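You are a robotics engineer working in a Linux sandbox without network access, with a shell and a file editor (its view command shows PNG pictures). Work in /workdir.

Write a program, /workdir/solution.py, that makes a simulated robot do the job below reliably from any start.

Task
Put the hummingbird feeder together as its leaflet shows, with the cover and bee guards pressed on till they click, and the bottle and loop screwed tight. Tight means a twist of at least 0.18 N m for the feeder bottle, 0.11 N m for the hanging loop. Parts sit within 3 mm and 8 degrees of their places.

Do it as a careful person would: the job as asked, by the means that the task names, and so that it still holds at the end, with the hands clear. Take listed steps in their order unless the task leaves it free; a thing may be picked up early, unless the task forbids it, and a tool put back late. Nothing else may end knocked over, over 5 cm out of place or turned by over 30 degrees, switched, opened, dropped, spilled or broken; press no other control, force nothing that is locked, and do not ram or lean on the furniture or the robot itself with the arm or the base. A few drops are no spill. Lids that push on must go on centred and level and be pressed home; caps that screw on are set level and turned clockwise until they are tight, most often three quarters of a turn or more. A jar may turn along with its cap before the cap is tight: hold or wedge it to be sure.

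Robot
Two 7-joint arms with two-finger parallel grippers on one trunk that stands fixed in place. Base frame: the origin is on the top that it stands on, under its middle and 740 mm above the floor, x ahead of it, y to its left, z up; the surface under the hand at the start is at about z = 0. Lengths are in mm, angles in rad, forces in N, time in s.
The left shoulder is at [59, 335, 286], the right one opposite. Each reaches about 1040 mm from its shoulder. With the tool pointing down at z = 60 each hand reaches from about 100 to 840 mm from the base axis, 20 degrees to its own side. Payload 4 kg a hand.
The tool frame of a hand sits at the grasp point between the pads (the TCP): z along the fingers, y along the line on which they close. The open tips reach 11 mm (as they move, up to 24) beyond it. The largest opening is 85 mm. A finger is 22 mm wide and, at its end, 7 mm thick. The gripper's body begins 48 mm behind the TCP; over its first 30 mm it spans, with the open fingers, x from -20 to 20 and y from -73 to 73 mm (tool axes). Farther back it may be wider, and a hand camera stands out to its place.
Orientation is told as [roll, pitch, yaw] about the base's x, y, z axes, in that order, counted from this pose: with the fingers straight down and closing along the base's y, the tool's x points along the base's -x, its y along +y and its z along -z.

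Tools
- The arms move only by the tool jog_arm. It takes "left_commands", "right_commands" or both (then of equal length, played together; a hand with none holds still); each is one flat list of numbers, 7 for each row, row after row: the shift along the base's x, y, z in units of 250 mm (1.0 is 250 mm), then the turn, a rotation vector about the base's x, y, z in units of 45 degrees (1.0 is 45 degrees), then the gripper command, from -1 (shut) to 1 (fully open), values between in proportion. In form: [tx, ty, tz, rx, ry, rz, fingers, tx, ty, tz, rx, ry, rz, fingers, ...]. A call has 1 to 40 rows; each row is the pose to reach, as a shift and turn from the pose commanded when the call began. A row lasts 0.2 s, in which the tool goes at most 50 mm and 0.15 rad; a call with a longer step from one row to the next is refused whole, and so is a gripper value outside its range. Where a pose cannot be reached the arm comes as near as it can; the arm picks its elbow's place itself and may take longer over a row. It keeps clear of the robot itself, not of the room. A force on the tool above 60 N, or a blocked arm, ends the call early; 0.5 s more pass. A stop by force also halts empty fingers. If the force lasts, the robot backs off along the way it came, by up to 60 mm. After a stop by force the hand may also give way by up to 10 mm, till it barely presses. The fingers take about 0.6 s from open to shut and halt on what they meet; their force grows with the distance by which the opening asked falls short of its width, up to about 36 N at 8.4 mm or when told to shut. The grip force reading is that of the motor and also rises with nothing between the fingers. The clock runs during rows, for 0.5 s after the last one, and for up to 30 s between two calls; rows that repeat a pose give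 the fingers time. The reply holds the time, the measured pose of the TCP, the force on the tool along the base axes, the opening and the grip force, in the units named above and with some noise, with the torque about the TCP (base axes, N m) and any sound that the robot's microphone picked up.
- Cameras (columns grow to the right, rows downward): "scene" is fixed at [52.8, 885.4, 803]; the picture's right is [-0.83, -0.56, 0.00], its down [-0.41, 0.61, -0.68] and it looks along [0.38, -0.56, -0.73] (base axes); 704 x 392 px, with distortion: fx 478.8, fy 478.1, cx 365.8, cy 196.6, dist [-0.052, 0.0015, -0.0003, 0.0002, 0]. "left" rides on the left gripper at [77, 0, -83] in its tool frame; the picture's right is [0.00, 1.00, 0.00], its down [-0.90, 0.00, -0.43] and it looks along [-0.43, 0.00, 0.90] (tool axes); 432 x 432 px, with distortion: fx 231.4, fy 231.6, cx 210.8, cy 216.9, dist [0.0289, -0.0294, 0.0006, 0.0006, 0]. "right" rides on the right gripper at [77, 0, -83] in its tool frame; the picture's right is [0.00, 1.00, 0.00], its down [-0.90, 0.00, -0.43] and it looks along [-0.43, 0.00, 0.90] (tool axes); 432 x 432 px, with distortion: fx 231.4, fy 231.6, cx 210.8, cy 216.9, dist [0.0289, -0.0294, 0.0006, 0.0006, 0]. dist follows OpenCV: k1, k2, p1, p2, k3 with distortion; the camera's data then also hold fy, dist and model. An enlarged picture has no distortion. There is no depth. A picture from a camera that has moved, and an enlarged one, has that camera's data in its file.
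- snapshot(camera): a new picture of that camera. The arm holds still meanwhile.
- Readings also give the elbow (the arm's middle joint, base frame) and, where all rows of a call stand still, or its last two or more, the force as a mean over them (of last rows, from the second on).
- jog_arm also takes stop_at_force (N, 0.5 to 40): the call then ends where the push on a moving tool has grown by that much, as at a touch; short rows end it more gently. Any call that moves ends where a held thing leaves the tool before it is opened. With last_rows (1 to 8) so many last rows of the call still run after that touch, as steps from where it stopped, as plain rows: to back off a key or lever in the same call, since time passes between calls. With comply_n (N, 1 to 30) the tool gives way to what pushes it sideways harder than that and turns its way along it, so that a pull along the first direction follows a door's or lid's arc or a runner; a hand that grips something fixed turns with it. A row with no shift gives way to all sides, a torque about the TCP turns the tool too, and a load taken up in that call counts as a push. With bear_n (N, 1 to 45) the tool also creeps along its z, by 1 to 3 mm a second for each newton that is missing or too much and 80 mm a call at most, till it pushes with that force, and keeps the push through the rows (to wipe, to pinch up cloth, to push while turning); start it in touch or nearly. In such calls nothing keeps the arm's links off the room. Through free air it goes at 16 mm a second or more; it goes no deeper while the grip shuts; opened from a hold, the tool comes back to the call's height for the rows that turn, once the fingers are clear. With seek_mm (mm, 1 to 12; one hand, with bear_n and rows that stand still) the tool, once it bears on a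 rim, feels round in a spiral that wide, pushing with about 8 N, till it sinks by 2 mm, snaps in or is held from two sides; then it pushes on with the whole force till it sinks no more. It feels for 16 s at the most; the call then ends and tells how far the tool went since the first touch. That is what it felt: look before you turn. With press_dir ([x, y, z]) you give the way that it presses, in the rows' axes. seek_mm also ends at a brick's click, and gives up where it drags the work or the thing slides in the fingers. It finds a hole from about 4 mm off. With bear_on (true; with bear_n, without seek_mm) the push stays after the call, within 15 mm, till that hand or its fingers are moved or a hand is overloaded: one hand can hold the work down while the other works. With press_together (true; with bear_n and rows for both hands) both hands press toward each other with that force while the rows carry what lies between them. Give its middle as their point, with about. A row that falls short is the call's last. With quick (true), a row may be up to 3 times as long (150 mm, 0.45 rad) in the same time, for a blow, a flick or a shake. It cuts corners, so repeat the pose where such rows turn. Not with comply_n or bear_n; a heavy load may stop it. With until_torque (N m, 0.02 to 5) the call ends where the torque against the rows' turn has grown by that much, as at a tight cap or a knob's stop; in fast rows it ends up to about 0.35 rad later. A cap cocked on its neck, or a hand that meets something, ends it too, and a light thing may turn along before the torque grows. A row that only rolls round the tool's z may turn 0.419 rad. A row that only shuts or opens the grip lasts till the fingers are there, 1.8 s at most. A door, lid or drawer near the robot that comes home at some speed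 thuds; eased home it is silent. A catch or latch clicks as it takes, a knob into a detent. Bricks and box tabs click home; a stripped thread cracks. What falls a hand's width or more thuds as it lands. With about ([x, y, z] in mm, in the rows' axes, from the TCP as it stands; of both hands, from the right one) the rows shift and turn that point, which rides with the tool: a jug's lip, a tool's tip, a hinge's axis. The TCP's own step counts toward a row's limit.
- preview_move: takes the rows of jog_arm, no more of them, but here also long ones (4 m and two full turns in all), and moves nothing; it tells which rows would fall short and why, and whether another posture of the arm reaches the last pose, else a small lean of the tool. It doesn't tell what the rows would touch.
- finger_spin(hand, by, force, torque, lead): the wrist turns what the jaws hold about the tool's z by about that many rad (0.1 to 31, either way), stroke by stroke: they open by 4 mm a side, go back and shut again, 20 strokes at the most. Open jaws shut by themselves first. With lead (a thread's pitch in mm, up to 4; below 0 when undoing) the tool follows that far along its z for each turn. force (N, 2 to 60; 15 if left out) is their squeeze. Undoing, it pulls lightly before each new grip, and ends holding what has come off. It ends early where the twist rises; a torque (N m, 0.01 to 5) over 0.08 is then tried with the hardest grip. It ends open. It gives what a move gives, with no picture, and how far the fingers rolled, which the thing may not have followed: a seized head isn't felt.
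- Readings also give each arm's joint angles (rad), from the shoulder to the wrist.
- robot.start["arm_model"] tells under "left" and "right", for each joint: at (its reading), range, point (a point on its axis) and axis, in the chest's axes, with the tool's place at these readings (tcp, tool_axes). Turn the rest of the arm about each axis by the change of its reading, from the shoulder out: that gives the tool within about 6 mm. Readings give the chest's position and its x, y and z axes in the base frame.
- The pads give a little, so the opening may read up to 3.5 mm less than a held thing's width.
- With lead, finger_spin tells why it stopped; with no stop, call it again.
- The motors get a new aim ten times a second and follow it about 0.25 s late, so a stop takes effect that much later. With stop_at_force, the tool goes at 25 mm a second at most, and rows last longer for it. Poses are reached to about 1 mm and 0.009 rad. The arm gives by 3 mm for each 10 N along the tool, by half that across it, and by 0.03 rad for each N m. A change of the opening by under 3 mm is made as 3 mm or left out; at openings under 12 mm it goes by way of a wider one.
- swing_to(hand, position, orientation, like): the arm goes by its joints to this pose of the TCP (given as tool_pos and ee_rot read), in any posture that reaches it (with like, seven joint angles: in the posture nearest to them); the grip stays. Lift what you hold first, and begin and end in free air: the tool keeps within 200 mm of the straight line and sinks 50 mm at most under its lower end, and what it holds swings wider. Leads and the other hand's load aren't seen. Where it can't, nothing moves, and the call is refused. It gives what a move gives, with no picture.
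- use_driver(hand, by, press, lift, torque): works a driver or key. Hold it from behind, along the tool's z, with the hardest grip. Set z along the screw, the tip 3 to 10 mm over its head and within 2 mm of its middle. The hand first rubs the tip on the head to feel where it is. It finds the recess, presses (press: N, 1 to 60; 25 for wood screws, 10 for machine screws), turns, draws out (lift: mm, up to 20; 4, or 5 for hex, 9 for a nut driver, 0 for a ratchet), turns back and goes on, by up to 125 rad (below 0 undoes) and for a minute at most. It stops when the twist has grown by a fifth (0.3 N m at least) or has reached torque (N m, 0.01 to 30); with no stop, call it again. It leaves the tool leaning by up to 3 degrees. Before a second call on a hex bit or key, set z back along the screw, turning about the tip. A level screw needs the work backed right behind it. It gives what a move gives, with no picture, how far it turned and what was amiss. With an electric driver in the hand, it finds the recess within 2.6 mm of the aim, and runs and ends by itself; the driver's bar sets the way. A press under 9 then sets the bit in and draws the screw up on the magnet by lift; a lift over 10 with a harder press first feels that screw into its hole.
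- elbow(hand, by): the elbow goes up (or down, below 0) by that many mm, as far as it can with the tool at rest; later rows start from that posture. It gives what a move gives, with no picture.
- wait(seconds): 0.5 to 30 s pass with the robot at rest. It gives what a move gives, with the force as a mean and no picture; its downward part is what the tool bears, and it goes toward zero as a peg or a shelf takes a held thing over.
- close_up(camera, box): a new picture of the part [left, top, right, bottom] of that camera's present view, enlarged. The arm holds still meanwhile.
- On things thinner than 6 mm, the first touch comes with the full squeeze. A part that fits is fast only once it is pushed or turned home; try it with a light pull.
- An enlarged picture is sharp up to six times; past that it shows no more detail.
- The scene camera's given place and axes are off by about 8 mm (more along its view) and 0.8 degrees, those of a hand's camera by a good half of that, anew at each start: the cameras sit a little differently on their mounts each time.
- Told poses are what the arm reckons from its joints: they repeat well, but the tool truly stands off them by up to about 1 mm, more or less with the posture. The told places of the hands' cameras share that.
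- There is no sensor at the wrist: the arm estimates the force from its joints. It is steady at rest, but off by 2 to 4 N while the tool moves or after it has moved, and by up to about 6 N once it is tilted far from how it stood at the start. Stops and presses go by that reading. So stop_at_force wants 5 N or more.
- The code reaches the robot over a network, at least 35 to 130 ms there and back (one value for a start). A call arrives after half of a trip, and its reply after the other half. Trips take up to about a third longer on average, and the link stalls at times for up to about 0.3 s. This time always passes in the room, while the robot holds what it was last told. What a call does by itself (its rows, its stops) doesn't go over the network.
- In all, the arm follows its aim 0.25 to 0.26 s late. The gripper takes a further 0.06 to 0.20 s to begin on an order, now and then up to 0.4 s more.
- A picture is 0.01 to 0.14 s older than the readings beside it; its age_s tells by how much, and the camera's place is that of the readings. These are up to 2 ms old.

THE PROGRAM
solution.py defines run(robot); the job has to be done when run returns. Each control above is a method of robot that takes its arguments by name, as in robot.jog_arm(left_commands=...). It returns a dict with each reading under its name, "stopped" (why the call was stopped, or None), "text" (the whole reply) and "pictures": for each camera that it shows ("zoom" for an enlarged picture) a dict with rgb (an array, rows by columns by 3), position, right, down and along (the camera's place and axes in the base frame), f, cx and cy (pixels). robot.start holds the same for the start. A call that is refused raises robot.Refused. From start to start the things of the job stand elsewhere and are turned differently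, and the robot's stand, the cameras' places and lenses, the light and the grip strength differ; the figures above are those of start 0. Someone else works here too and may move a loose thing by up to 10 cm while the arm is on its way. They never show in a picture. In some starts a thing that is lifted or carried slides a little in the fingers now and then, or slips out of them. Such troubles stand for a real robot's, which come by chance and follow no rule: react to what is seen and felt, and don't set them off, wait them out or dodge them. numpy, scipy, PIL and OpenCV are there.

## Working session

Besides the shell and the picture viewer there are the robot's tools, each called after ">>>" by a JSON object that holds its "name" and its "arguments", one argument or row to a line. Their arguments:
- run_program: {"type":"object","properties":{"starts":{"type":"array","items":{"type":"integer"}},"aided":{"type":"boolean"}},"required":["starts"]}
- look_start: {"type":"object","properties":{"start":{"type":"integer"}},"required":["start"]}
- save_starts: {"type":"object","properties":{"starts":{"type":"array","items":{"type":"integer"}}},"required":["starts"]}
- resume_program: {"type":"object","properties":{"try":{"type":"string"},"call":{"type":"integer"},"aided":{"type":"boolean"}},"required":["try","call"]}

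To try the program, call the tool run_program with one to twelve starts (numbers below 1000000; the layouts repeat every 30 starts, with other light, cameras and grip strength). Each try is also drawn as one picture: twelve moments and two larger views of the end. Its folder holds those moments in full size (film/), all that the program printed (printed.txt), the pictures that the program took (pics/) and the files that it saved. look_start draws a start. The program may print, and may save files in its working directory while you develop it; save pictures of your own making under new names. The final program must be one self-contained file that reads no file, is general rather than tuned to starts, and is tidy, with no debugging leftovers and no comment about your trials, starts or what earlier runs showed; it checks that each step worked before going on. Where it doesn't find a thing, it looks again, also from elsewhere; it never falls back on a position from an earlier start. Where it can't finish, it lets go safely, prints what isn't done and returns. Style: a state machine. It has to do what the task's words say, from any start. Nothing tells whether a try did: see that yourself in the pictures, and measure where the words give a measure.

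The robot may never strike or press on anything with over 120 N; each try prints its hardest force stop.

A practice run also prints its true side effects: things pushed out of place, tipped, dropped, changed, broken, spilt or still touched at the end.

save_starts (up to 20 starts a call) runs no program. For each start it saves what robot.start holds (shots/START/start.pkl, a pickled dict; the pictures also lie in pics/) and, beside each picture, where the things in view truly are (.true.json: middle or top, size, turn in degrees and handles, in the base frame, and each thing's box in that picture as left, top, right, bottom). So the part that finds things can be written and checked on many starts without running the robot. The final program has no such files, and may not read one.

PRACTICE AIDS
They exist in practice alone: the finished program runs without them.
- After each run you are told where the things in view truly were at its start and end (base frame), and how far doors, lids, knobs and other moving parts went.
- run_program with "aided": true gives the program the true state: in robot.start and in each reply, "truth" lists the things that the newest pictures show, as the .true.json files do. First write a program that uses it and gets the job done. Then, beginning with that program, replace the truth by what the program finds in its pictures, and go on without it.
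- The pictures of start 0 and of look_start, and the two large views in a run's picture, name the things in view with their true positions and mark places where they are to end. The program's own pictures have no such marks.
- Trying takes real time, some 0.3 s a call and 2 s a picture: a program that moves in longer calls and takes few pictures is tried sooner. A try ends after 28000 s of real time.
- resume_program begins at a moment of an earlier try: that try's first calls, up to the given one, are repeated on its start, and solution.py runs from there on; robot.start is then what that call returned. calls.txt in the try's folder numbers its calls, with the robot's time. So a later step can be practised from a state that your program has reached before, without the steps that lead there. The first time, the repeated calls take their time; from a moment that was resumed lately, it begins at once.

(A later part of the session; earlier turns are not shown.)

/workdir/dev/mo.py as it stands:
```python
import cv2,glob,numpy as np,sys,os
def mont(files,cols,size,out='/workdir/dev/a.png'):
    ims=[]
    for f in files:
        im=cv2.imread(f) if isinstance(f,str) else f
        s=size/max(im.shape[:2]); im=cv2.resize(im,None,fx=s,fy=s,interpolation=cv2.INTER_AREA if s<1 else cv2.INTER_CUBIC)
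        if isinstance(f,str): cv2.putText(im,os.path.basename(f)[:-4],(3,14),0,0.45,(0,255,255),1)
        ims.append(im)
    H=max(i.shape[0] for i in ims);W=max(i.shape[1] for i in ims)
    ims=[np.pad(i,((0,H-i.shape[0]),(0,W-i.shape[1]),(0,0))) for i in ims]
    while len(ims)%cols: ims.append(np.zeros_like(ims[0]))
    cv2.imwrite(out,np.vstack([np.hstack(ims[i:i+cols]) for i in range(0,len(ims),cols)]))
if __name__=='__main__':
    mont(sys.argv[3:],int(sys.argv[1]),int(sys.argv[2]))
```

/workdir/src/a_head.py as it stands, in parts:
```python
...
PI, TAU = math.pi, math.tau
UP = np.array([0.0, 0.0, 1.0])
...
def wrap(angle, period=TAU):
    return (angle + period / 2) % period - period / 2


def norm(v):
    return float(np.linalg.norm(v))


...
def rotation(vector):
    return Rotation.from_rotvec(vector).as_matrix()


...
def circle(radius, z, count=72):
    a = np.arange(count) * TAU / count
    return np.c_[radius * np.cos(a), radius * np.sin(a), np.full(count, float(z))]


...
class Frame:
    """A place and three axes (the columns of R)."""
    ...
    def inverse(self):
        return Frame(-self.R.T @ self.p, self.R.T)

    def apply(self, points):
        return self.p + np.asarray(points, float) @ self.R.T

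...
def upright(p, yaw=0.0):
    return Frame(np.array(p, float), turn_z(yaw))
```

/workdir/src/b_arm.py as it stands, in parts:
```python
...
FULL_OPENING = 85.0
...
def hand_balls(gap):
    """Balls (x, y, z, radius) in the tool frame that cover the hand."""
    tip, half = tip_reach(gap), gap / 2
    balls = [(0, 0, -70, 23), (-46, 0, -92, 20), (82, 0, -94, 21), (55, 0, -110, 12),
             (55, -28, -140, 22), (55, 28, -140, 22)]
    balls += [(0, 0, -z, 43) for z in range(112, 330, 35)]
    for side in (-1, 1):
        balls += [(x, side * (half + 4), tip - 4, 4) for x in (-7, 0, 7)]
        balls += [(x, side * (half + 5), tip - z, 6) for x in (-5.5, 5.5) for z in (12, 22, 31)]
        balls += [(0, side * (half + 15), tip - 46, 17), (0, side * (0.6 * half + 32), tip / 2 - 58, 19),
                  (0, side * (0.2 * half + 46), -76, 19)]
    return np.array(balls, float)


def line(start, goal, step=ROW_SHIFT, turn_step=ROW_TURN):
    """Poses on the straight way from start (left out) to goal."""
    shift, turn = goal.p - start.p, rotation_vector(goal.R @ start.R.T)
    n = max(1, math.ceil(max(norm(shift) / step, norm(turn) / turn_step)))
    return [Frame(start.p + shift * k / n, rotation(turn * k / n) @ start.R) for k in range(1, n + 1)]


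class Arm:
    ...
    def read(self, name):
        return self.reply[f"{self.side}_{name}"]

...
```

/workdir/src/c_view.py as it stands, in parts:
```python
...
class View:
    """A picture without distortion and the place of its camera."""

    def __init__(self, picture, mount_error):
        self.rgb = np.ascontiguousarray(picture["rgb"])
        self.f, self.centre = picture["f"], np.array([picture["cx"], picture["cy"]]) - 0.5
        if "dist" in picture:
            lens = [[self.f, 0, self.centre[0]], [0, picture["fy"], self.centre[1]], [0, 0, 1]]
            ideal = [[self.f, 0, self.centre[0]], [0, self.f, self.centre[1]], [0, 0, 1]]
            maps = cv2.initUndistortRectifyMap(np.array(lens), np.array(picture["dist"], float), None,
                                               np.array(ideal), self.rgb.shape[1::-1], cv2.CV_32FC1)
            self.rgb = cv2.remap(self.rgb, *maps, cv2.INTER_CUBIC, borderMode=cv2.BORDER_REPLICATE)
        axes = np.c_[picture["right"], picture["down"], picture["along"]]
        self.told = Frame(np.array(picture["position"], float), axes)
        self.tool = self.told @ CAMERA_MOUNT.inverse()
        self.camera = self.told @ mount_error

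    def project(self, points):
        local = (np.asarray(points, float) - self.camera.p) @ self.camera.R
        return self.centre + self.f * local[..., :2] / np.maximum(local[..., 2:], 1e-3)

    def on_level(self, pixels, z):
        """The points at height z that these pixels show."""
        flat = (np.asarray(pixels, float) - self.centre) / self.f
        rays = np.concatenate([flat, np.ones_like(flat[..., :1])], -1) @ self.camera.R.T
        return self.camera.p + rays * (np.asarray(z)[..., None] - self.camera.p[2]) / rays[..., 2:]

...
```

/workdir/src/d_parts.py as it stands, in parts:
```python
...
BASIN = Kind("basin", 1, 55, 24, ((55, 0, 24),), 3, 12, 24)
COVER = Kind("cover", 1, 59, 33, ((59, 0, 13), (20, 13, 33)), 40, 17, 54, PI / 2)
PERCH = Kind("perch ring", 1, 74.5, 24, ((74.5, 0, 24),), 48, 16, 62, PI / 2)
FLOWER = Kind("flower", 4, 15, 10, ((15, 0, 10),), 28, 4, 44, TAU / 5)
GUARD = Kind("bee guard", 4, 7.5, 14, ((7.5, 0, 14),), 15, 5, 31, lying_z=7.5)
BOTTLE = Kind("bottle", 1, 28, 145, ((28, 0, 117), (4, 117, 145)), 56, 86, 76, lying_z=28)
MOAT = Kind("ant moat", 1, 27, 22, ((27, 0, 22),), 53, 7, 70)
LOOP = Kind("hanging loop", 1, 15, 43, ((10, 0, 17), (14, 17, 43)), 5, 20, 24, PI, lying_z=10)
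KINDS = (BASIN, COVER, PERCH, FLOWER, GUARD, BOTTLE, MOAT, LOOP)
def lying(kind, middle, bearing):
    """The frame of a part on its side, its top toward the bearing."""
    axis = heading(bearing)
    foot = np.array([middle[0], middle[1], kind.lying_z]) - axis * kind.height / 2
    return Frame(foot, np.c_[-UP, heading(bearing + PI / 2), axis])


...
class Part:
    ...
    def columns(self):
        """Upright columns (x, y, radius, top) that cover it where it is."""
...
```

>>> {"name": "run_program", "arguments": {
  "starts": [8,5,11,27,18,13],
  "aided": true
}}

```text
start 8: the program ran to its end; ended at 118 s after 131 calls; force stops 0; side effects: none; picture: runs/008_start8/film.png
truly, at the start (base frame, mm): feeder basin middle [252.0, 299.0, 12.0], turned -90.0 degrees; perch ring middle [164.0, 127.0, 12.0], turned -180.0 degrees; feeder flower middle [362.0, 41.0, 5.0], turned 81.0 degrees; feeder flower middle [188.0, 438.0, 5.0], turned 157.0 degrees; feeder flower middle [288.0, 135.0, 5.0], turned 42.0 degrees; feeder flower middle [496.0, 140.0, 5.0], turned 101.0 degrees; ant moat middle [375.0, 428.0, 11.0], turned -104.0 degrees; feeder cover middle [60.0, 451.0, 17.0], turned -88.0 degrees; bee guard middle [148.0, 356.0, 7.0], turned -96.0 degrees; bee guard middle [377.0, 122.0, 7.0], turned 167.0 degrees; bee guard middle [345.0, 86.0, 7.0], turned -70.0 degrees; bee guard middle [282.0, 14.0, 7.0], turned 73.0 degrees; feeder bottle middle [394.0, 309.0, 28.0], turned -136.0 degrees; hanging loop middle [433.0, -13.0, 10.0], turned -98.0 degrees; sealing ring middle [335.0, -70.0, 5.0], turned -90.0 degrees; medium fountain tier middle [360.0, -170.0, 14.0], turned -90.0 degrees
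truly, at the end (base frame, mm): feeder basin middle [252.0, 299.0, 12.0], turned -90.0 degrees; perch ring middle [164.0, 127.0, 12.0], turned -180.0 degrees; feeder flower middle [362.0, 41.0, 5.0], turned 81.0 degrees; feeder flower middle [188.0, 438.0, 5.0], turned 157.0 degrees; feeder flower middle [288.0, 135.0, 5.0], turned 42.0 degrees; feeder flower middle [496.0, 140.0, 5.0], turned 101.0 degrees; ant moat middle [375.0, 428.0, 11.0], turned -104.0 degrees; feeder cover middle [60.0, 451.0, 17.0], turned -88.0 degrees; bee guard middle [148.0, 356.0, 7.0], turned -96.0 degrees; bee guard middle [377.0, 122.0, 7.0], turned 167.0 degrees; bee guard middle [345.0, 86.0, 7.0], turned -70.0 degrees; bee guard middle [282.0, 14.0, 7.0], turned 73.0 degrees; feeder bottle middle [394.0, 309.0, 28.0], turned -136.0 degrees; hanging loop middle [433.0, -13.0, 10.0], turned -98.0 degrees
flower r=417 n=2 lean=0 tw=-3.9 cl=27 None; bee guard r=91 n=1 lean=-32 tw=-3.2 cl=17 None; cover r=120 n=1 lean=-24 tw=-3.1 cl=55 None

start 5: the program ran to its end; ended at 124 s after 125 calls; force stops 0; side effects: none; picture: runs/008_start5/film.png
truly, at the start (base frame, mm): feeder basin middle [295.0, 261.0, 12.0], turned -78.0 degrees; perch ring middle [247.0, 73.0, 12.0], turned -97.0 degrees; feeder flower middle [459.0, -31.0, 5.0], turned 158.0 degrees; feeder flower middle [259.0, 381.0, 5.0], turned 153.0 degrees; feeder flower middle [536.0, 74.0, 5.0], turned 146.0 degrees; feeder flower middle [459.0, 234.0, 5.0], turned 133.0 degrees; ant moat middle [411.0, 344.0, 11.0], turned -114.0 degrees; feeder cover middle [158.0, 469.0, 17.0], turned 3.0 degrees; bee guard middle [389.0, 438.0, 7.0], turned 140.0 degrees; bee guard middle [148.0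, 310.0, 7.0], turned -53.0 degrees; bee guard middle [466.0, 19.0, 7.0], turned -82.0 degrees; bee guard middle [226.0, -38.0, 7.0], turned -174.0 degrees; feeder bottle middle [477.0, 476.0, 28.0], turned 100.0 degrees; hanging loop middle [488.0, 138.0, 10.0], turned 119.0 degrees; sealing ring middle [385.0, -120.0, 5.0], turned -90.0 degrees; feeder leaflet middle [635.0, 348.0, 133.0], turned -91.0 degrees
truly, at the end (base frame, mm): feeder basin middle [295.0, 261.0, 12.0], turned -78.0 degrees; perch ring middle [247.0, 73.0, 12.0], turned -97.0 degrees; feeder flower middle [459.0, -31.0, 5.0], turned 158.0 degrees; feeder flower middle [259.0, 381.0, 5.0], turned 153.0 degrees; ant moat middle [411.0, 344.0, 11.0], turned -114.0 degrees; feeder cover middle [158.0, 469.0, 17.0], turned 3.0 degrees; bee guard middle [389.0, 438.0, 7.0], turned 140.0 degrees; bee guard middle [148.0, 310.0, 7.0], turned -53.0 degrees; bee guard middle [466.0, 19.0, 7.0], turned -82.0 degrees; bee guard middle [226.0, -38.0, 7.0], turned -174.0 degrees; feeder bottle middle [477.0, 476.0, 28.0], turned 100.0 degrees
bee guard r=90 n=1 lean=-32 tw=-3.4 cl=21 None

start 11: the program crashed; ended at 35 s after 38 calls; force stops 0; side effects: none; picture: runs/008_start11/film.png
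truly, at the start (base frame, mm): feeder basin middle [217.0, 331.0, 12.0], turned -97.0 degrees; perch ring middle [230.0, 130.0, 12.0], turned -90.0 degrees; feeder flower middle [436.0, 94.0, 5.0], turned 152.0 degrees; feeder flower middle [518.0, 114.0, 5.0], turned 148.0 degrees; feeder flower middle [361.0, 86.0, 5.0], turned 38.0 degrees; feeder flower middle [369.0, 305.0, 5.0], turned 18.0 degrees; ant moat middle [372.0, 166.0, 11.0], turned -110.0 degrees; feeder cover middle [124.0, 487.0, 17.0], turned 78.0 degrees; bee guard middle [359.0, 9.0, 7.0], turned -177.0 degrees; bee guard middle [451.0, 264.0, 7.0], turned 142.0 degrees; bee guard middle [120.0, 238.0, 7.0], turned -52.0 degrees; bee guard middle [275.0, 243.0, 7.0], turned 104.0 degrees; feeder bottle middle [380.0, 486.0, 28.0], turned -142.0 degrees; hanging loop middle [295.0, 437.0, 10.0], turned 103.0 degrees; sealing ring middle [335.0, -70.0, 5.0], turned -90.0 degrees; medium fountain tier middle [360.0, -170.0, 14.0], turned -90.0 degrees
truly, at the end (base frame, mm): feeder basin middle [217.0, 331.0, 12.0], turned -97.0 degrees; perch ring middle [230.0, 130.0, 12.0], turned -90.0 degrees; feeder flower middle [436.0, 94.0, 5.0], turned 152.0 degrees; feeder flower middle [518.0, 114.0, 5.0], turned 148.0 degrees; feeder flower middle [361.0, 86.0, 5.0], turned 38.0 degrees; feeder flower middle [369.0, 305.0, 5.0], turned 18.0 degrees; ant moat middle [372.0, 166.0, 11.0], turned -110.0 degrees; feeder cover middle [124.0, 487.0, 17.0], turned 78.0 degrees; bee guard middle [359.0, 9.0, 7.0], turned -177.0 degrees; bee guard middle [451.0, 264.0, 7.0], turned 142.0 degrees; bee guard middle [120.0, 238.0, 7.0], turned -52.0 degrees; bee guard middle [275.0, 243.0, 7.0], turned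 104.0 degrees; feeder bottle middle [380.0, 486.0, 28.0], turned -142.0 degrees; hanging loop middle [295.0, 437.0, 10.0], turned 103.0 degrees
truly, parts that move: spinner crank turns from 0 (shut) to 360 (open) degrees: 0 at the start, 0 to 0 on the way, 0 at the end
Traceback (most recent call last):
  File "solution.py", line 422, in run
    elif t['foot_top_z'][0]<5: cols.append([c[0],c[1],max(t['size'][:2])/2,t['foot_top_z'][1]])
         ~^^^^^^^^^^^^^^
KeyError: 'foot_top_z'

start 27: the program ran to its end; ended at 119 s after 126 calls; force stops 0; side effects: none; picture: runs/008_start27/film.png
truly, at the start (base frame, mm): feeder basin middle [315.0, 372.0, 12.0], turned -110.0 degrees; perch ring middle [156.0, 137.0, 12.0], turned 77.0 degrees; feeder flower middle [155.0, 391.0, 5.0], turned 5.0 degrees; feeder flower middle [300.0, 251.0, 5.0], turned 5.0 degrees; feeder flower middle [486.0, 81.0, 5.0], turned -150.0 degrees; feeder flower middle [360.0, 167.0, 5.0], turned 60.0 degrees; ant moat middle [370.0, 500.0, 11.0], turned -171.0 degrees; feeder cover middle [155.0, 550.0, 17.0], turned -55.0 degrees; bee guard middle [466.0, 209.0, 7.0], turned 20.0 degrees; bee guard middle [383.0, 64.0, 7.0], turned 157.0 degrees; bee guard middle [519.0, 171.0, 7.0], turned 159.0 degrees; bee guard middle [132.0, 266.0, 7.0], turned 115.0 degrees; feeder bottle middle [475.0, 515.0, 28.0], turned -138.0 degrees; hanging loop middle [446.0, 374.0, 10.0], turned 125.0 degrees; sealing ring middle [385.0, -20.0, 5.0], turned -90.0 degrees; medium fountain tier middle [410.0, -120.0, 14.0], turned -90.0 degrees
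truly, at the end (base frame, mm): feeder basin middle [315.0, 372.0, 12.0], turned -110.0 degrees; perch ring middle [156.0, 137.0, 12.0], turned 77.0 degrees; feeder flower middle [155.0, 391.0, 5.0], turned 5.0 degrees; feeder flower middle [300.0, 251.0, 5.0], turned 5.0 degrees; feeder flower middle [486.0, 81.0, 5.0], turned -150.0 degrees; feeder flower middle [360.0, 167.0, 5.0], turned 60.0 degrees; ant moat middle [370.0, 500.0, 11.0], turned -171.0 degrees; feeder cover middle [155.0, 550.0, 17.0], turned -55.0 degrees; bee guard middle [466.0, 209.0, 7.0], turned 20.0 degrees; bee guard middle [383.0, 64.0, 7.0], turned 157.0 degrees; bee guard middle [519.0, 171.0, 7.0], turned 159.0 degrees; bee guard middle [132.0, 266.0, 7.0], turned 115.0 degrees; feeder bottle middle [475.0, 515.0, 28.0], turned -138.0 degrees; hanging loop middle [446.0, 374.0, 10.0], turned 125.0 degrees
bee guard r=96 n=1 lean=-31 tw=-3.2 cl=14 None; flower r=113 n=1 lean=-32 tw=-3.4 cl=20 None

start 18: the program ran to its end; ended at 140 s after 125 calls; force stops 0; side effects: none; picture: runs/008_start18/film.png
truly, at the start (base frame, mm): feeder basin middle [173.0, 43.0, 12.0], turned -94.0 degrees; perch ring middle [191.0, -187.0, 12.0], turned -20.0 degrees; feeder flower middle [433.0, 52.0, 5.0], turned -130.0 degrees; feeder flower middle [475.0, -180.0, 5.0], turned -74.0 degrees; feeder flower middle [384.0, -152.0, 5.0], turned -106.0 degrees; feeder flower middle [514.0, -266.0, 5.0], turned -109.0 degrees; ant moat middle [410.0, 242.0, 11.0], turned -153.0 degrees; feeder cover middle [258.0, 292.0, 17.0], turned 73.0 degrees; bee guard middle [324.0, 51.0, 7.0], turned -21.0 degrees; bee guard middle [359.0, 78.0, 7.0], turned 26.0 degrees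; bee guard middle [276.0, 61.0, 7.0], turned -72.0 degrees; bee guard middle [464.0, -36.0, 7.0], turned 86.0 degrees; feeder bottle middle [215.0, 195.0, 28.0], turned 91.0 degrees; hanging loop middle [349.0, -27.0, 10.0], turned -64.0 degrees; feeder leaflet middle [637.0, 154.0, 133.0], turned -90.0 degrees; sealing ring middle [385.0, -320.0, 5.0], turned -90.0 degrees
truly, at the end (base frame, mm): feeder basin middle [173.0, 43.0, 12.0], turned -94.0 degrees; perch ring middle [191.0, -187.0, 12.0], turned -20.0 degrees; feeder flower middle [433.0, 52.0, 5.0], turned -130.0 degrees; feeder flower middle [475.0, -180.0, 5.0], turned -74.0 degrees; feeder flower middle [384.0, -152.0, 5.0], turned -106.0 degrees; feeder flower middle [514.0, -266.0, 5.0], turned -109.0 degrees; ant moat middle [410.0, 242.0, 11.0], turned -153.0 degrees; feeder cover middle [258.0, 292.0, 17.0], turned 73.0 degrees; bee guard middle [324.0, 51.0, 7.0], turned -21.0 degrees; bee guard middle [359.0, 78.0, 7.0], turned 26.0 degrees; bee guard middle [276.0, 61.0, 7.0], turned -72.0 degrees; bee guard middle [464.0, -36.0, 7.0], turned 86.0 degrees; feeder bottle middle [215.0, 195.0, 28.0], turned 91.0 degrees; hanging loop middle [349.0, -27.0, 10.0], turned -64.0 degrees; feeder leaflet middle [637.0, 154.0, 133.0], turned -90.0 degrees; fountain base middle [298.0, -570.0, 44.0], turned -90.0 degrees

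start 13: the program crashed; ended at 42 s after 39 calls; force stops 0; side effects: none; picture: runs/008_start13/film.png
truly, at the start (base frame, mm): feeder basin middle [312.0, 392.0, 12.0], turned -71.0 degrees; perch ring middle [148.0, 172.0, 12.0], turned -79.0 degrees; feeder flower middle [441.0, 449.0, 5.0], turned -30.0 degrees; feeder flower middle [374.0, 221.0, 5.0], turned -120.0 degrees; feeder flower middle [606.0, 200.0, 5.0], turned -66.0 degrees; feeder flower middle [417.0, 117.0, 5.0], turned -125.0 degrees; ant moat middle [195.0, 312.0, 11.0], turned -81.0 degrees; feeder cover middle [125.0, 512.0, 17.0], turned 30.0 degrees; bee guard middle [478.0, 383.0, 7.0], turned 38.0 degrees; bee guard middle [512.0, 426.0, 7.0], turned 5.0 degrees; bee guard middle [293.0, 7.0, 7.0], turned -76.0 degrees; bee guard middle [424.0, 192.0, 7.0], turned -129.0 degrees; feeder bottle middle [396.0, 527.0, 28.0], turned 171.0 degrees; hanging loop middle [488.0, 616.0, 10.0], turned 118.0 degrees; feeder leaflet middle [634.0, 460.0, 133.0], turned -90.0 degrees; sealing ring middle [385.0, -20.0, 5.0], turned -90.0 degrees
truly, at the end (base frame, mm): feeder basin middle [312.0, 392.0, 12.0], turned -71.0 degrees; perch ring middle [148.0, 172.0, 12.0], turned -79.0 degrees; feeder flower middle [441.0, 449.0, 5.0], turned -30.0 degrees; feeder flower middle [374.0, 221.0, 5.0], turned -120.0 degrees; feeder flower middle [417.0, 117.0, 5.0], turned -125.0 degrees; ant moat middle [195.0, 312.0, 11.0], turned -81.0 degrees; feeder cover middle [125.0, 512.0, 17.0], turned 30.0 degrees; bee guard middle [478.0, 383.0, 7.0], turned 38.0 degrees; bee guard middle [512.0, 426.0, 7.0], turned 5.0 degrees; bee guard middle [293.0, 7.0, 7.0],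 turned -76.0 degrees; bee guard middle [424.0, 192.0, 7.0], turned -129.0 degrees; feeder bottle middle [396.0, 527.0, 28.0], turned 171.0 degrees; hanging loop middle [488.0, 616.0, 10.0], turned 118.0 degrees
truly, parts that move: spinner crank turns from 0 (shut) to 360 (open) degrees: 0 at the start, 0 to 0 on the way, 0 at the end
Traceback (most recent call last):
  File "solution.py", line 422, in run
    elif t['foot_top_z'][0]<5: cols.append([c[0],c[1],max(t['size'][:2])/2,t['foot_top_z'][1]])
         ~^^^^^^^^^^^^^^
KeyError: 'foot_top_z'
```

```bash
cd /workdir; cat >> src/c_view.py <<'E'
def ramp(value, low, high):
    return np.clip((value - low) / (high - low), 0, 1)


def sample(image, pixels):
    """Values of an image between its pixels; NaN outside."""
    pixels = np.asarray(pixels, np.float32)
    grid = pixels.reshape(-1, pixels.shape[-2], 2)
    values = cv2.remap(image, grid, None, cv2.INTER_LINEAR, borderMode=cv2.BORDER_CONSTANT,
                       borderValue=(math.nan,) * 4)
    return values.reshape(pixels.shape[:-1] + image.shape[2:])


def shade_balls(view, centres, radii):
    """A mask of the pixels that balls in the base frame hide."""
    rows, cols = np.mgrid[:view.rgb.shape[0]:3, :view.rgb.shape[1]:3]
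    rays = np.dstack([cols - view.centre[0], rows - view.centre[1], np.full(rows.shape, view.f)])
    rays /= np.linalg.norm(rays, axis=2, keepdims=True)
    local = (centres - view.camera.p) @ view.camera.R
    limit = (local ** 2).sum(1) - radii ** 2
    hidden = (rays @ local[limit > 0].T > np.sqrt(limit[limit > 0])).any(2)
    return cv2.resize(hidden.astype(np.uint8), view.rgb.shape[1::-1], interpolation=cv2.INTER_NEAREST) > 0


def table_colour(views):
    """The colour cast of the grey table, as gains that make it neutral."""
    pixels = np.vstack([view.rgb[:240:4, ::4].reshape(-1, 3) for view in views]).astype(float) + 1
    tint = pixels / pixels.mean(1, keepdims=True)
    grey = tint[(np.ptp(tint, axis=1) < 0.36) & (pixels.mean(1) > 50) & (pixels.max(1) < 245)]
    centre = np.median(grey, 0)
    for spread in (0.10, 0.07, 0.05):
        centre = np.median(grey[np.abs(grey - centre).max(1) < spread], 0)
    return (1 / centre).astype(np.float32)


def colour_maps(view, gains, per_mm):
    """For each colour of the kit, how much each pixel is of it (0 to 1)."""
    rgb = cv2.GaussianBlur(view.rgb.astype(np.float32) * gains, (0, 0), 0.6) + 4
    hue, saturation, value = cv2.split(cv2.cvtColor(rgb, cv2.COLOR_RGB2HSV))
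    small = cv2.resize(np.clip(rgb.mean(2), 0, 255).astype(np.uint8), None, fx=0.25 / per_mm, fy=0.25 / per_mm,
                       interpolation=cv2.INTER_AREA)
    around = cv2.resize(cv2.medianBlur(small, 17), value.shape[::-1]).astype(np.float32) + 1

    def tint(middle, width, least):
        return ramp(np.abs(wrap(hue - middle, 360)), width + 8, width) * ramp(saturation, least, least + 0.15)

    plain = ramp(saturation, 0.34, 0.22)
    return {"red": tint(0, 12, 0.2), "yellow": tint(47, 8, 0.4), "green": tint(130, 25, 0.25),
            "blue": tint(218, 16, 0.35), "grey": plain,
            "white": plain * ramp(rgb.mean(2) / around, 1.06, 1.3),
            "black": ramp(value / around, 0.72, 0.5)}


E
cat > dev/load.py <<'E'
import pickle,glob,sys,time
sys.path.insert(0,'/workdir/dev')
from mo import mont
for f in sorted(glob.glob('/workdir/src/[a-y]_*.py')): exec(compile(open(f).read(),f,'exec'))
ID=Frame(np.zeros(3),np.eye(3))
NAMES={'feeder basin':BASIN,'feeder cover':COVER,'perch ring':PERCH,'feeder flower':FLOWER,'bee guard':GUARD,'feeder bottle':BOTTLE,'ant moat':MOAT,'hanging loop':LOOP}
def true_parts(T):
    parts=[]
    for t in T:
        if t['name'] in NAMES:
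            c=t['centre'];k=NAMES[t['name']]; a=math.radians(t['yaw'])
            parts.append(Part(k,lying(k,c,a if k is BOTTLE else a-PI/2) if t['tilt'] else upright([c[0],c[1],0],a)))
    return parts
E
cat > dev/t1.py <<'E'
exec(open('/workdir/dev/load.py').read())
ims=[]
for f in sorted(glob.glob('runs/008*/data.pkl')):
    D=pickle.load(open(f,'rb')); V=[View(p,ID) for p in D['survey']]; g=table_colour(V); print(f,g)
    for v in (V[5],V[13]):
        M=colour_maps(v,g,0.5); b=hand_balls(85); b=b[b[:,0]<50]; h=shade_balls(v,v.tool.apply(b[:,:3]),b[:,3]+4)
        im=v.rgb[:,:,::-1].copy(); im[h]=im[h]//2+np.uint8([60,0,60])
        c=sum(M[k][...,None]*np.array(col) for k,col in dict(red=(0,0,255),yellow=(0,255,255),green=(0,255,0),blue=(255,0,0),white=(255,255,255),black=(128,0,128)).items())
        ims+=[im,np.clip(c,0,255).astype(np.uint8)]
mont(ims,4,400)
E
python3 dev/t1.py
```

```text
runs/008_start18/data.pkl [1.0438596 0.9573333 1.0027323]
runs/008_start27/data.pkl [1.0222223 0.9745547 1.0042194]
runs/008_start5/data.pkl [0.97619045 0.9626667  1.0673077 ]
runs/008_start8/data.pkl [1.0057471  0.97119343 1.0242424 ]
```

View /workdir/dev/a.png

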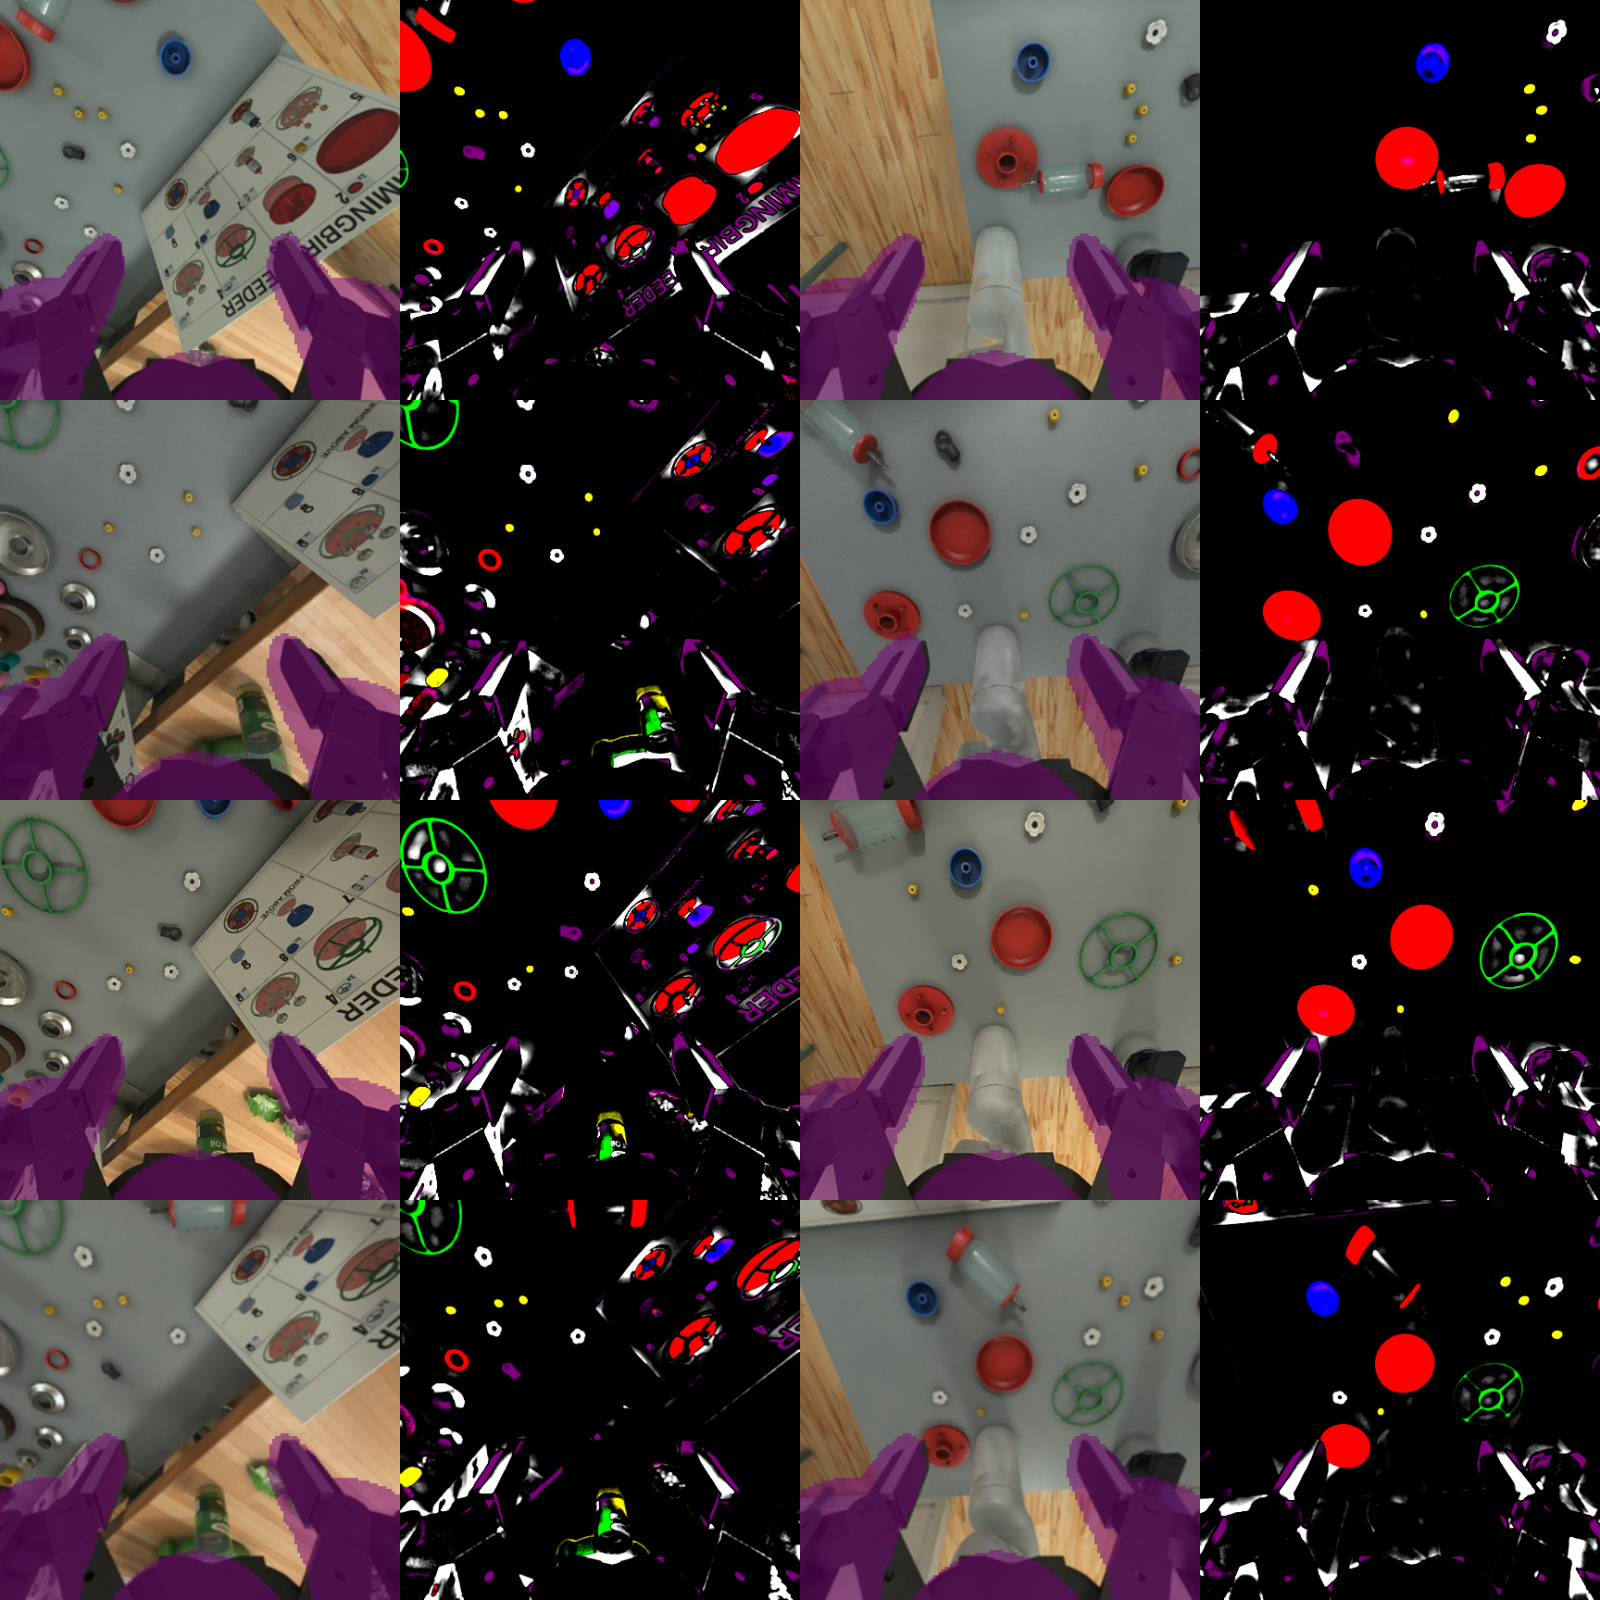

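```bash
cd /workdir; python3 - <<'E'
import re
s=open('src/b_arm.py').read()
s=s.replace("""                  (0, side * (0.2 * half + 46), -76, 19)]""","""                  (0, side * (0.2 * half + 46), -76, 19), (0, side * (0.5 * half + 10), tip / 2 - 52, 18)]""")
open('src/b_arm.py','w').write(s)
s=open('src/c_view.py').read()
s=s.replace('tint(130, 25, 0.25)','tint(130, 25, 0.16)')
s=s.replace("""    def __init__(self, picture, mount_error):
""","""    def __init__(self, picture, mount_error, gap=FULL_OPENING):
        self.gap = gap
""")
s=s.replace('''def ramp(''','''    def behind(self, centres, radii):
        """A mask of the pixels that balls in the base frame hide."""
        rows, cols = np.mgrid[1:self.rgb.shape[0]:3, 1:self.rgb.shape[1]:3]
        rays = np.dstack([cols - self.centre[0], rows - self.centre[1], np.full(rows.shape, self.f)])
        rays /= np.linalg.norm(rays, axis=2, keepdims=True)
        local = (centres - self.camera.p) @ self.camera.R
        limit = (local ** 2).sum(1) - radii ** 2
        hidden = (rays @ local[limit > 0].T > np.sqrt(limit[limit > 0])).any(2)
        return cv2.resize(hidden.astype(np.uint8), self.rgb.shape[1::-1], interpolation=cv2.INTER_NEAREST) > 0

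    def behind_hand(self, margin):
        balls = hand_balls(self.gap)
        balls = balls[(balls[:, 0] < 50) & (balls[:, 2] > -120)]
        return self.behind(self.tool.apply(balls[:, :3]), balls[:, 3] + margin)

    def level_map(self, z):
        """The homography from x and y on a level to pixels."""
        lens = np.array([[self.f, 0, self.centre[0]], [0, self.f, self.centre[1]], [0, 0, 1]])
        return lens @ self.camera.R.T @ np.c_[[1, 0, 0], [0, 1, 0], z * UP - self.camera.p]


def ramp(''').replace("[:, 2])\n\n\n    def behind(","[:, 2])\n\n    def behind(")
a=s.index('def shade_balls'); b=s.index('def table_colour'); s=s[:a]+s[b:]
open('src/c_view.py','w').write(s)
E
cat > src/e_overview.py <<'E'
# --------------------------------------------------------------------------- finding things from above

CELL = 2.0


def stencil(kind):
    """Level, colour and zones (weight, test of x and y) by which a kind shows from above."""
    def ring(low, high, x0=0.0):
        return lambda x, y: (np.hypot(x - x0, y) >= low) & (np.hypot(x - x0, y) <= high)

    def box(low, high, half):
        return lambda x, y: (x >= low) & (x <= high) & (np.abs(y) <= half)

    return {
        BASIN: (22, "red", [(1, ring(40, 52)), (-1, ring(63, 69))]),
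        COVER: (11, "red", [(1, ring(44, 56)), (-1, ring(66, 72))]),
        PERCH: (4, "green", [(1.5, ring(70, 74)), (-0.75, ring(58, 64)), (-0.75, ring(80, 86))]),
        FLOWER: (8, "white", [(1, ring(6.5, 12)), (-0.2, ring(0, 2.5)), (-1, ring(19, 25))]),
        GUARD: (8, "yellow", [(1, ring(0, 5.5)), (-2, ring(14, 20))]),
        MOAT: (16, "blue", [(1, ring(0, 23)), (-1, ring(36, 42))]),
        BOTTLE: (28, "red", [(0.5, box(-69, -56, 21)), (0.5, box(41, 44, 17)), (-1, box(-36, 22, 22)),
                             (-0.2, box(56, 66, 20))]),
        LOOP: (10, "black", [(0.6, box(-20, -6, 8)), (0.6, ring(9, 13, 7.5)), (-1, ring(27, 32))]),
    }[kind]


class Overview:
    """Wide pictures laid onto the table top, where stencils find the parts."""

    def __init__(self, views, gains, low, high, room):
        self.low, self.size = np.array(low, float), np.ceil(np.subtract(high, low) / CELL).astype(int)
        self.views = []
        for view in views:
            maps = colour_maps(view, gains, view.f / view.camera.p[2])
            maps["value"] = view.rgb.max(2).astype(np.float32)
            hidden = view.behind_hand(3)
            for x, y, radius, top in room:
                ends = np.array([[x, y, 0], [x, y, top]])
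                if (ends[1] - view.camera.p) @ view.camera.R[:, 2] > 20:
                    a, b = np.clip(view.project(ends), -3000, 3000).astype(int)
                    cv2.line(hidden.view(np.uint8), a, b, 1, max(1, round(2 * radius * view.f / norm(ends[1] - view.camera.p))))
            self.views.append((view, maps, (~hidden).astype(np.float32)))

    def layer(self, colour, z):
        """The mean of a colour map over the views, and which cells any of them shows."""
        total = weight = 0
        to_mm = np.array([[CELL, 0, self.low[0]], [0, CELL, self.low[1]], [0, 0, 1]])
        x, y = np.meshgrid(*(self.low[k] + CELL * np.arange(self.size[k], dtype=np.float32) for k in (0, 1)))
        for view, maps, shown in self.views:
            value, seen = (cv2.warpPerspective(image, view.level_map(z) @ to_mm, self.size,
                                               flags=cv2.INTER_LINEAR | cv2.WARP_INVERSE_MAP)
                           for image in (maps[colour], shown))
            slant = np.hypot(x - view.camera.p[0], y - view.camera.p[1]) / (view.camera.p[2] - z)
            seen = seen * (slant < 1.25) / (0.3 + slant ** 2) ** 2
            total, weight = total + value * seen, weight + seen
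        return (total / (weight + 1e-6)).astype(np.float32), (weight > 0.05).astype(np.float32)

    def mean_round(self, layer, point, low, high):
        values, seen = layer
        spots = np.vstack([circle(r, 0, 16)[:, :2] for r in np.linspace(low, high, 3)]) + point[:2]
        cells = (spots - self.low) / CELL
        shown = np.nan_to_num(sample(seen, cells))
        return np.nansum(sample(values, cells) * shown) / (shown.sum() + 1e-6)

    def shows(self, part):
        return self.mean_round((self.layer("grey", 10)[1], np.ones(self.size[::-1], np.float32)),
                               part.middle, 0, part.kind.radius) > 0.9

    def find(self, kind, least=0.45):
        """Likely parts of a kind as (score, part), the best first."""
        z, colour, zones = stencil(kind)
        values, seen = self.layer(colour, z)
        x, y = np.meshgrid(*[np.arange(-44, 45) * CELL] * 2)
        bearings = np.arange(30) * TAU / 30 if kind in (BOTTLE, LOOP) else [0.0]
        scores = np.zeros((len(bearings), *values.shape), np.float32)
        for score, bearing in zip(scores, bearings):
            c, s = math.cos(bearing), math.sin(bearing)
            for weight, zone in zones:
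                kernel = zone(c * x + s * y, c * y - s * x).astype(np.float32)
                edge = min(np.nonzero(kernel + kernel.T + kernel[::-1] + kernel.T[::-1])[0])
                kernel = kernel[edge:89 - edge, edge:89 - edge] / kernel.sum()
                share = cv2.filter2D(seen, -1, kernel, borderType=cv2.BORDER_CONSTANT)
                score += weight * cv2.filter2D(values * seen, -1, kernel, borderType=cv2.BORDER_CONSTANT) \
                    / np.maximum(share, 0.6)
        best, found = scores.max(0), []
        grey, value = self.layer("grey", 0), self.layer("value", 24)
        while best.max() > least and len(found) < 12:
            row, col = np.unravel_index(best.argmax(), best.shape)
            middle, score = self.low + CELL * np.array([col, row]), float(best[row, col])
            cv2.circle(best, (int(col), int(row)), round((kind.radius + 8) / CELL), 0, -1)
            if kind in (BOTTLE, LOOP):
                frame = lying(kind, middle, bearings[scores[:, row, col].argmax()])
            else:
                frame = upright([*middle, 0])
            reach = max(kind.radius, kind.height / 2)
            score *= ramp(self.mean_round(grey, middle, reach + 10, reach + 22), 0.2, 0.6)
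            if kind in (BASIN, COVER):
                hole = ramp(self.mean_round(value, middle, 0, 9) / (self.mean_round(value, middle, 22, 40) + 1), 0.9, 0.7)
                score *= hole if kind is COVER else 1 - hole
            found.append((float(score), Part(kind, frame)))
        return sorted((hit for hit in found if hit[0] > least), key=lambda hit: -hit[0])


def stereo_points(view, others):
    """Points on edges that the view and its neighbours agree about, by a sweep of levels."""
    def grey(v):
        return cv2.GaussianBlur(v.rgb.astype(np.float32) @ np.float32([0.2, 0.4, 0.4]), (0, 0), 0.7)

    def mean(image):
        return cv2.blur(image, (7, 7))

    own, size = grey(view), view.rgb.shape[1::-1]
    own_mean = mean(own)
    spread = np.sqrt(np.maximum(mean(own * own) - own_mean ** 2, 0))
    hand = view.behind_hand(6)
    images = [grey(other) for other in others]
    for image in images:
        image[hand] = 0
    levels = view.camera.p[2] - 1 / np.linspace(1 / 1300, 1 / 140, 170)
    match = np.empty((len(levels), *own.shape), np.float32)
    for k, z in enumerate(levels):
        both = []
        for other, image in zip(others, images):
            seen = cv2.warpPerspective(image, other.level_map(z) @ np.linalg.inv(view.level_map(z)), size,
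                                       flags=cv2.INTER_LINEAR | cv2.WARP_INVERSE_MAP)
            seen_mean = mean(seen)
            both.append(2 * (mean(own * seen) - own_mean * seen_mean)
                        / (spread ** 2 + mean(seen * seen) - seen_mean ** 2 + 2))
        match[k] = np.min(both, 0)
    edge = np.abs(own - own_mean) > 2.5
    rows, cols = np.nonzero((match.max(0) > 0.72) & (spread > 4) & edge & ~hand)
    curves = match[:, rows, cols]
    peak = curves.argmax(0)
    rival = np.where(np.abs(np.arange(len(levels))[:, None] - peak) > 4, curves, 0).max(0)
    sure = rival < curves.max(0) - 0.15
    return view.on_level(np.c_[cols, rows][sure], levels[peak[sure]])


def room_columns(clouds, parts):
    """Upright columns (x, y, radius, top) for whatever stands on the table and is no part."""
    cell, low, shape = 8.0, np.array([-150.0, -650.0, 0.0]), (130, 190, 44)
    own = np.vstack([part.columns() for part in parts])
    votes, hits = np.zeros(shape, np.int8), np.zeros(shape, bool)
    for points in clouds:
        apart = np.hypot(points[:, :1] - own[:, 0], points[:, 1:2] - own[:, 1]) - own[:, 2]
        points = points[~((apart < 13) & (points[:, 2:] < own[:, 3] + 25)).any(1) & (points[:, 2] > 7)]
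        index = np.floor((points - low) / cell).astype(int)
        counts = np.zeros(shape, np.float32)
        np.add.at(counts, tuple(index[np.all((index >= 0) & (index < shape), 1)].T), 1)
        hits |= counts > 0
        votes += ndimage.uniform_filter(counts, 3) * 27 > 2.5
    tops = (hits & (votes >= 2)) * (np.arange(shape[2]) + 1) * cell
    tops = ndimage.grey_closing(tops.max(2), size=(5, 5))
    i, j = np.nonzero(tops)
    return np.c_[low[0] + (i + 0.5) * cell, low[1] + (j + 0.5) * cell, np.full(len(i), cell / 2), tops[i, j]]


E
cat > dev/t2.py <<'E'
exec(open('/workdir/dev/load.py').read())
def solve(looks):
    obs=[]
    for tag,fr,z,T in looks:
        if tag!='cal': continue
        v=View(z,ID); im=v.rgb.astype(float)
        y=ndimage.gaussian_filter(im[...,0]-im[...,2],1); m=y>0.55*np.percentile(y,99.5)
        l,n=ndimage.label(ndimage.binary_fill_holes(m)&~m); k=np.argmax(np.bincount(l.ravel())[1:])+1
        r,c=ndimage.center_of_mass(l==k); obs.append((v.told,(np.array([c,r])-v.centre)/v.f)); c0=fr[0]
    def res(x):
        E=Frame(x[:3],rotation(x[3:6])); o=[]
        for t,ray in obs:
            d=(t@E).inverse().apply([x[6],x[7],14]); o+=list(d[:2]-ray*d[2])
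        return o
    s=optimize.least_squares(res,np.r_[np.zeros(6),c0[:2]]); print('cal',len(obs),s.x.round(3),np.std(s.fun).round(3))
    return Frame(s.x[:3],rotation(s.x[3:6]))
if __name__=='__main__':
  ims=[]
  for f in sorted(glob.glob('runs/008*/data.pkl')):
    D=pickle.load(open(f,'rb')); E=solve(D['looks']); V=[View(p,E) for p in D['survey']]; g=table_colour(V); P=true_parts(D['truth'])
    t=time.time(); O=Overview(V,g,(-60,-450),(800,780),[[60,330,46,330]]); parts=[]
    for k in KINDS:
        F=O.find(k,0.25); parts+=[p for s,p in F[:k.count]]
        print(k.name,[(round(s,2),int(min(norm((p.middle-q.middle)[:2]) for q in P if q.kind is k))) for s,p in F],end='; ')
    print(time.time()-t); t=time.time()
    C=[stereo_points(V[i],[V[i-1],V[i+1]]) for i in list(range(1,9))+list(range(11,17))]
    cols=room_columns(C,parts); print('stereo',time.time()-t,len(cols))
    im=np.dstack([O.layer('value',0)[0]]*3).astype(np.uint8)
    for x,y,r,top in cols: cv2.circle(im,(int((x+60)/2),int((y+450)/2)),2,cv2.applyColorMap(np.uint8([[min(255,top)]]),cv2.COLORMAP_JET)[0,0].tolist(),-1)
    for t in D['truth']:
        if t['name']=='feeder leaflet': x,y,_=t['centre']; cv2.rectangle(im,(int((x-96+60)/2),int((y-210+450)/2)),(int((x+96+60)/2),int((y+210+450)/2)),(255,255,255),1)
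    ims.append(im)
  mont(ims,4,615)
E
python3 dev/t2.py
```

```text
cal 8 [ 7.63600e+00 -2.61700e+00 -1.09580e+01 -1.40000e-02 -5.40000e-02
  3.70000e-02  3.23899e+02  5.04860e+01] 0.082
basin [(0.92, 7), (0.29, 623)]; cover [(0.72, 10)]; perch ring [(0.66, 15)]; flower [(0.74, 19), (0.73, 13), (0.69, 16), (0.59, 5), (0.53, 289), (0.4, 182), (0.38, 332), (0.31, 341), (0.3, 261), (0.25, 374)]; bee guard [(0.74, 10), (0.6, 3), (0.59, 3), (0.58, 2), (0.28, 344)]; bottle [(0.81, 7), (0.62, 32), (0.57, 91), (0.5, 245), (0.5, 248), (0.5, 207), (0.5, 231), (0.5, 101), (0.5, 246), (0.5, 171), (0.49, 233)]; ant moat [(0.82, 4)]; hanging loop [(0.87, 7), (0.72, 418), (0.71, 545), (0.7, 544), (0.47, 423), (0.46, 391), (0.46, 17), (0.41, 527), (0.36, 386), (0.36, 568), (0.33, 358)]; 9.105905771255493
stereo 16.970207691192627 1487
cal 8 [ 23.64   43.6    82.804   0.383  -0.396   0.502 382.749  63.157] 0.134
basin []; cover []; perch ring []; flower [(0.64, 422), (0.53, 502), (0.53, 473), (0.51, 704), (0.45, 624), (0.42, 541), (0.37, 478), (0.36, 517), (0.34, 375)]; bee guard [(0.55, 184), (0.41, 232), (0.34, 356)]; bottle [(0.33, 93), (0.32, 269), (0.31, 321), (0.3, 216), (0.29, 387), (0.28, 909), (0.28, 965), (0.27, 437), (0.27, 823), (0.27, 920)]; ant moat []; hanging loop [(0.59, 647), (0.58, 781), (0.56, 758), (0.55, 728), (0.54, 707), (0.51, 431), (0.5, 758), (0.5, 674), (0.49, 765), (0.48, 713), (0.48, 638), (0.47, 612)]; 9.282025575637817
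stereo 17.149800062179565 42
cal 8 [-1.88420e+01  2.39870e+01  8.85300e+01  2.18000e-01  2.59000e-01
 -1.90000e-01  2.26561e+02 -3.79220e+01] 0.108
basin [(0.3, 511)]; cover []; perch ring []; flower [(0.6, 460), (0.48, 432), (0.43, 453), (0.4, 568), (0.39, 408), (0.35, 432), (0.32, 534), (0.31, 260), (0.31, 435), (0.3, 486), (0.27, 530)]; bee guard [(0.32, 108), (0.31, 134), (0.27, 64), (0.27, 39), (0.26, 96)]; bottle [(0.43, 154), (0.39, 151), (0.38, 284), (0.38, 171), (0.36, 365), (0.35, 280), (0.35, 137), (0.34, 163), (0.32, 277), (0.32, 310)]; ant moat []; hanging loop [(0.66, 579), (0.62, 628), (0.62, 600), (0.61, 553), (0.6, 639), (0.57, 576), (0.57, 506), (0.55, 569), (0.42, 351), (0.42, 509), (0.42, 411), (0.4, 548)]; 8.440562009811401
stereo 17.962045907974243 110
cal 8 [ 1.25770e+01  1.74600e+01  1.59230e+01  1.07000e-01 -1.13000e-01
  1.18000e-01  3.76135e+02  1.21536e+02] 0.095
basin [(0.35, 29), (0.26, 286)]; cover [(0.33, 45)]; perch ring []; flower [(0.44, 546), (0.44, 470), (0.35, 467), (0.32, 286), (0.31, 426), (0.29, 188), (0.28, 171), (0.27, 492), (0.26, 36)]; bee guard [(0.3, 462)]; bottle [(0.56, 304), (0.41, 496), (0.4, 403), (0.4, 631), (0.4, 274), (0.4, 436), (0.39, 463), (0.39, 329), (0.39, 624), (0.38, 483), (0.38, 618), (0.27, 337)]; ant moat []; hanging loop [(0.96, 501), (0.7, 428), (0.65, 447), (0.64, 455), (0.63, 422), (0.62, 422), (0.56, 239), (0.55, 524), (0.54, 422), (0.54, 493), (0.52, 167), (0.51, 443)]; 10.431686162948608
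stereo 18.817172527313232 121
```

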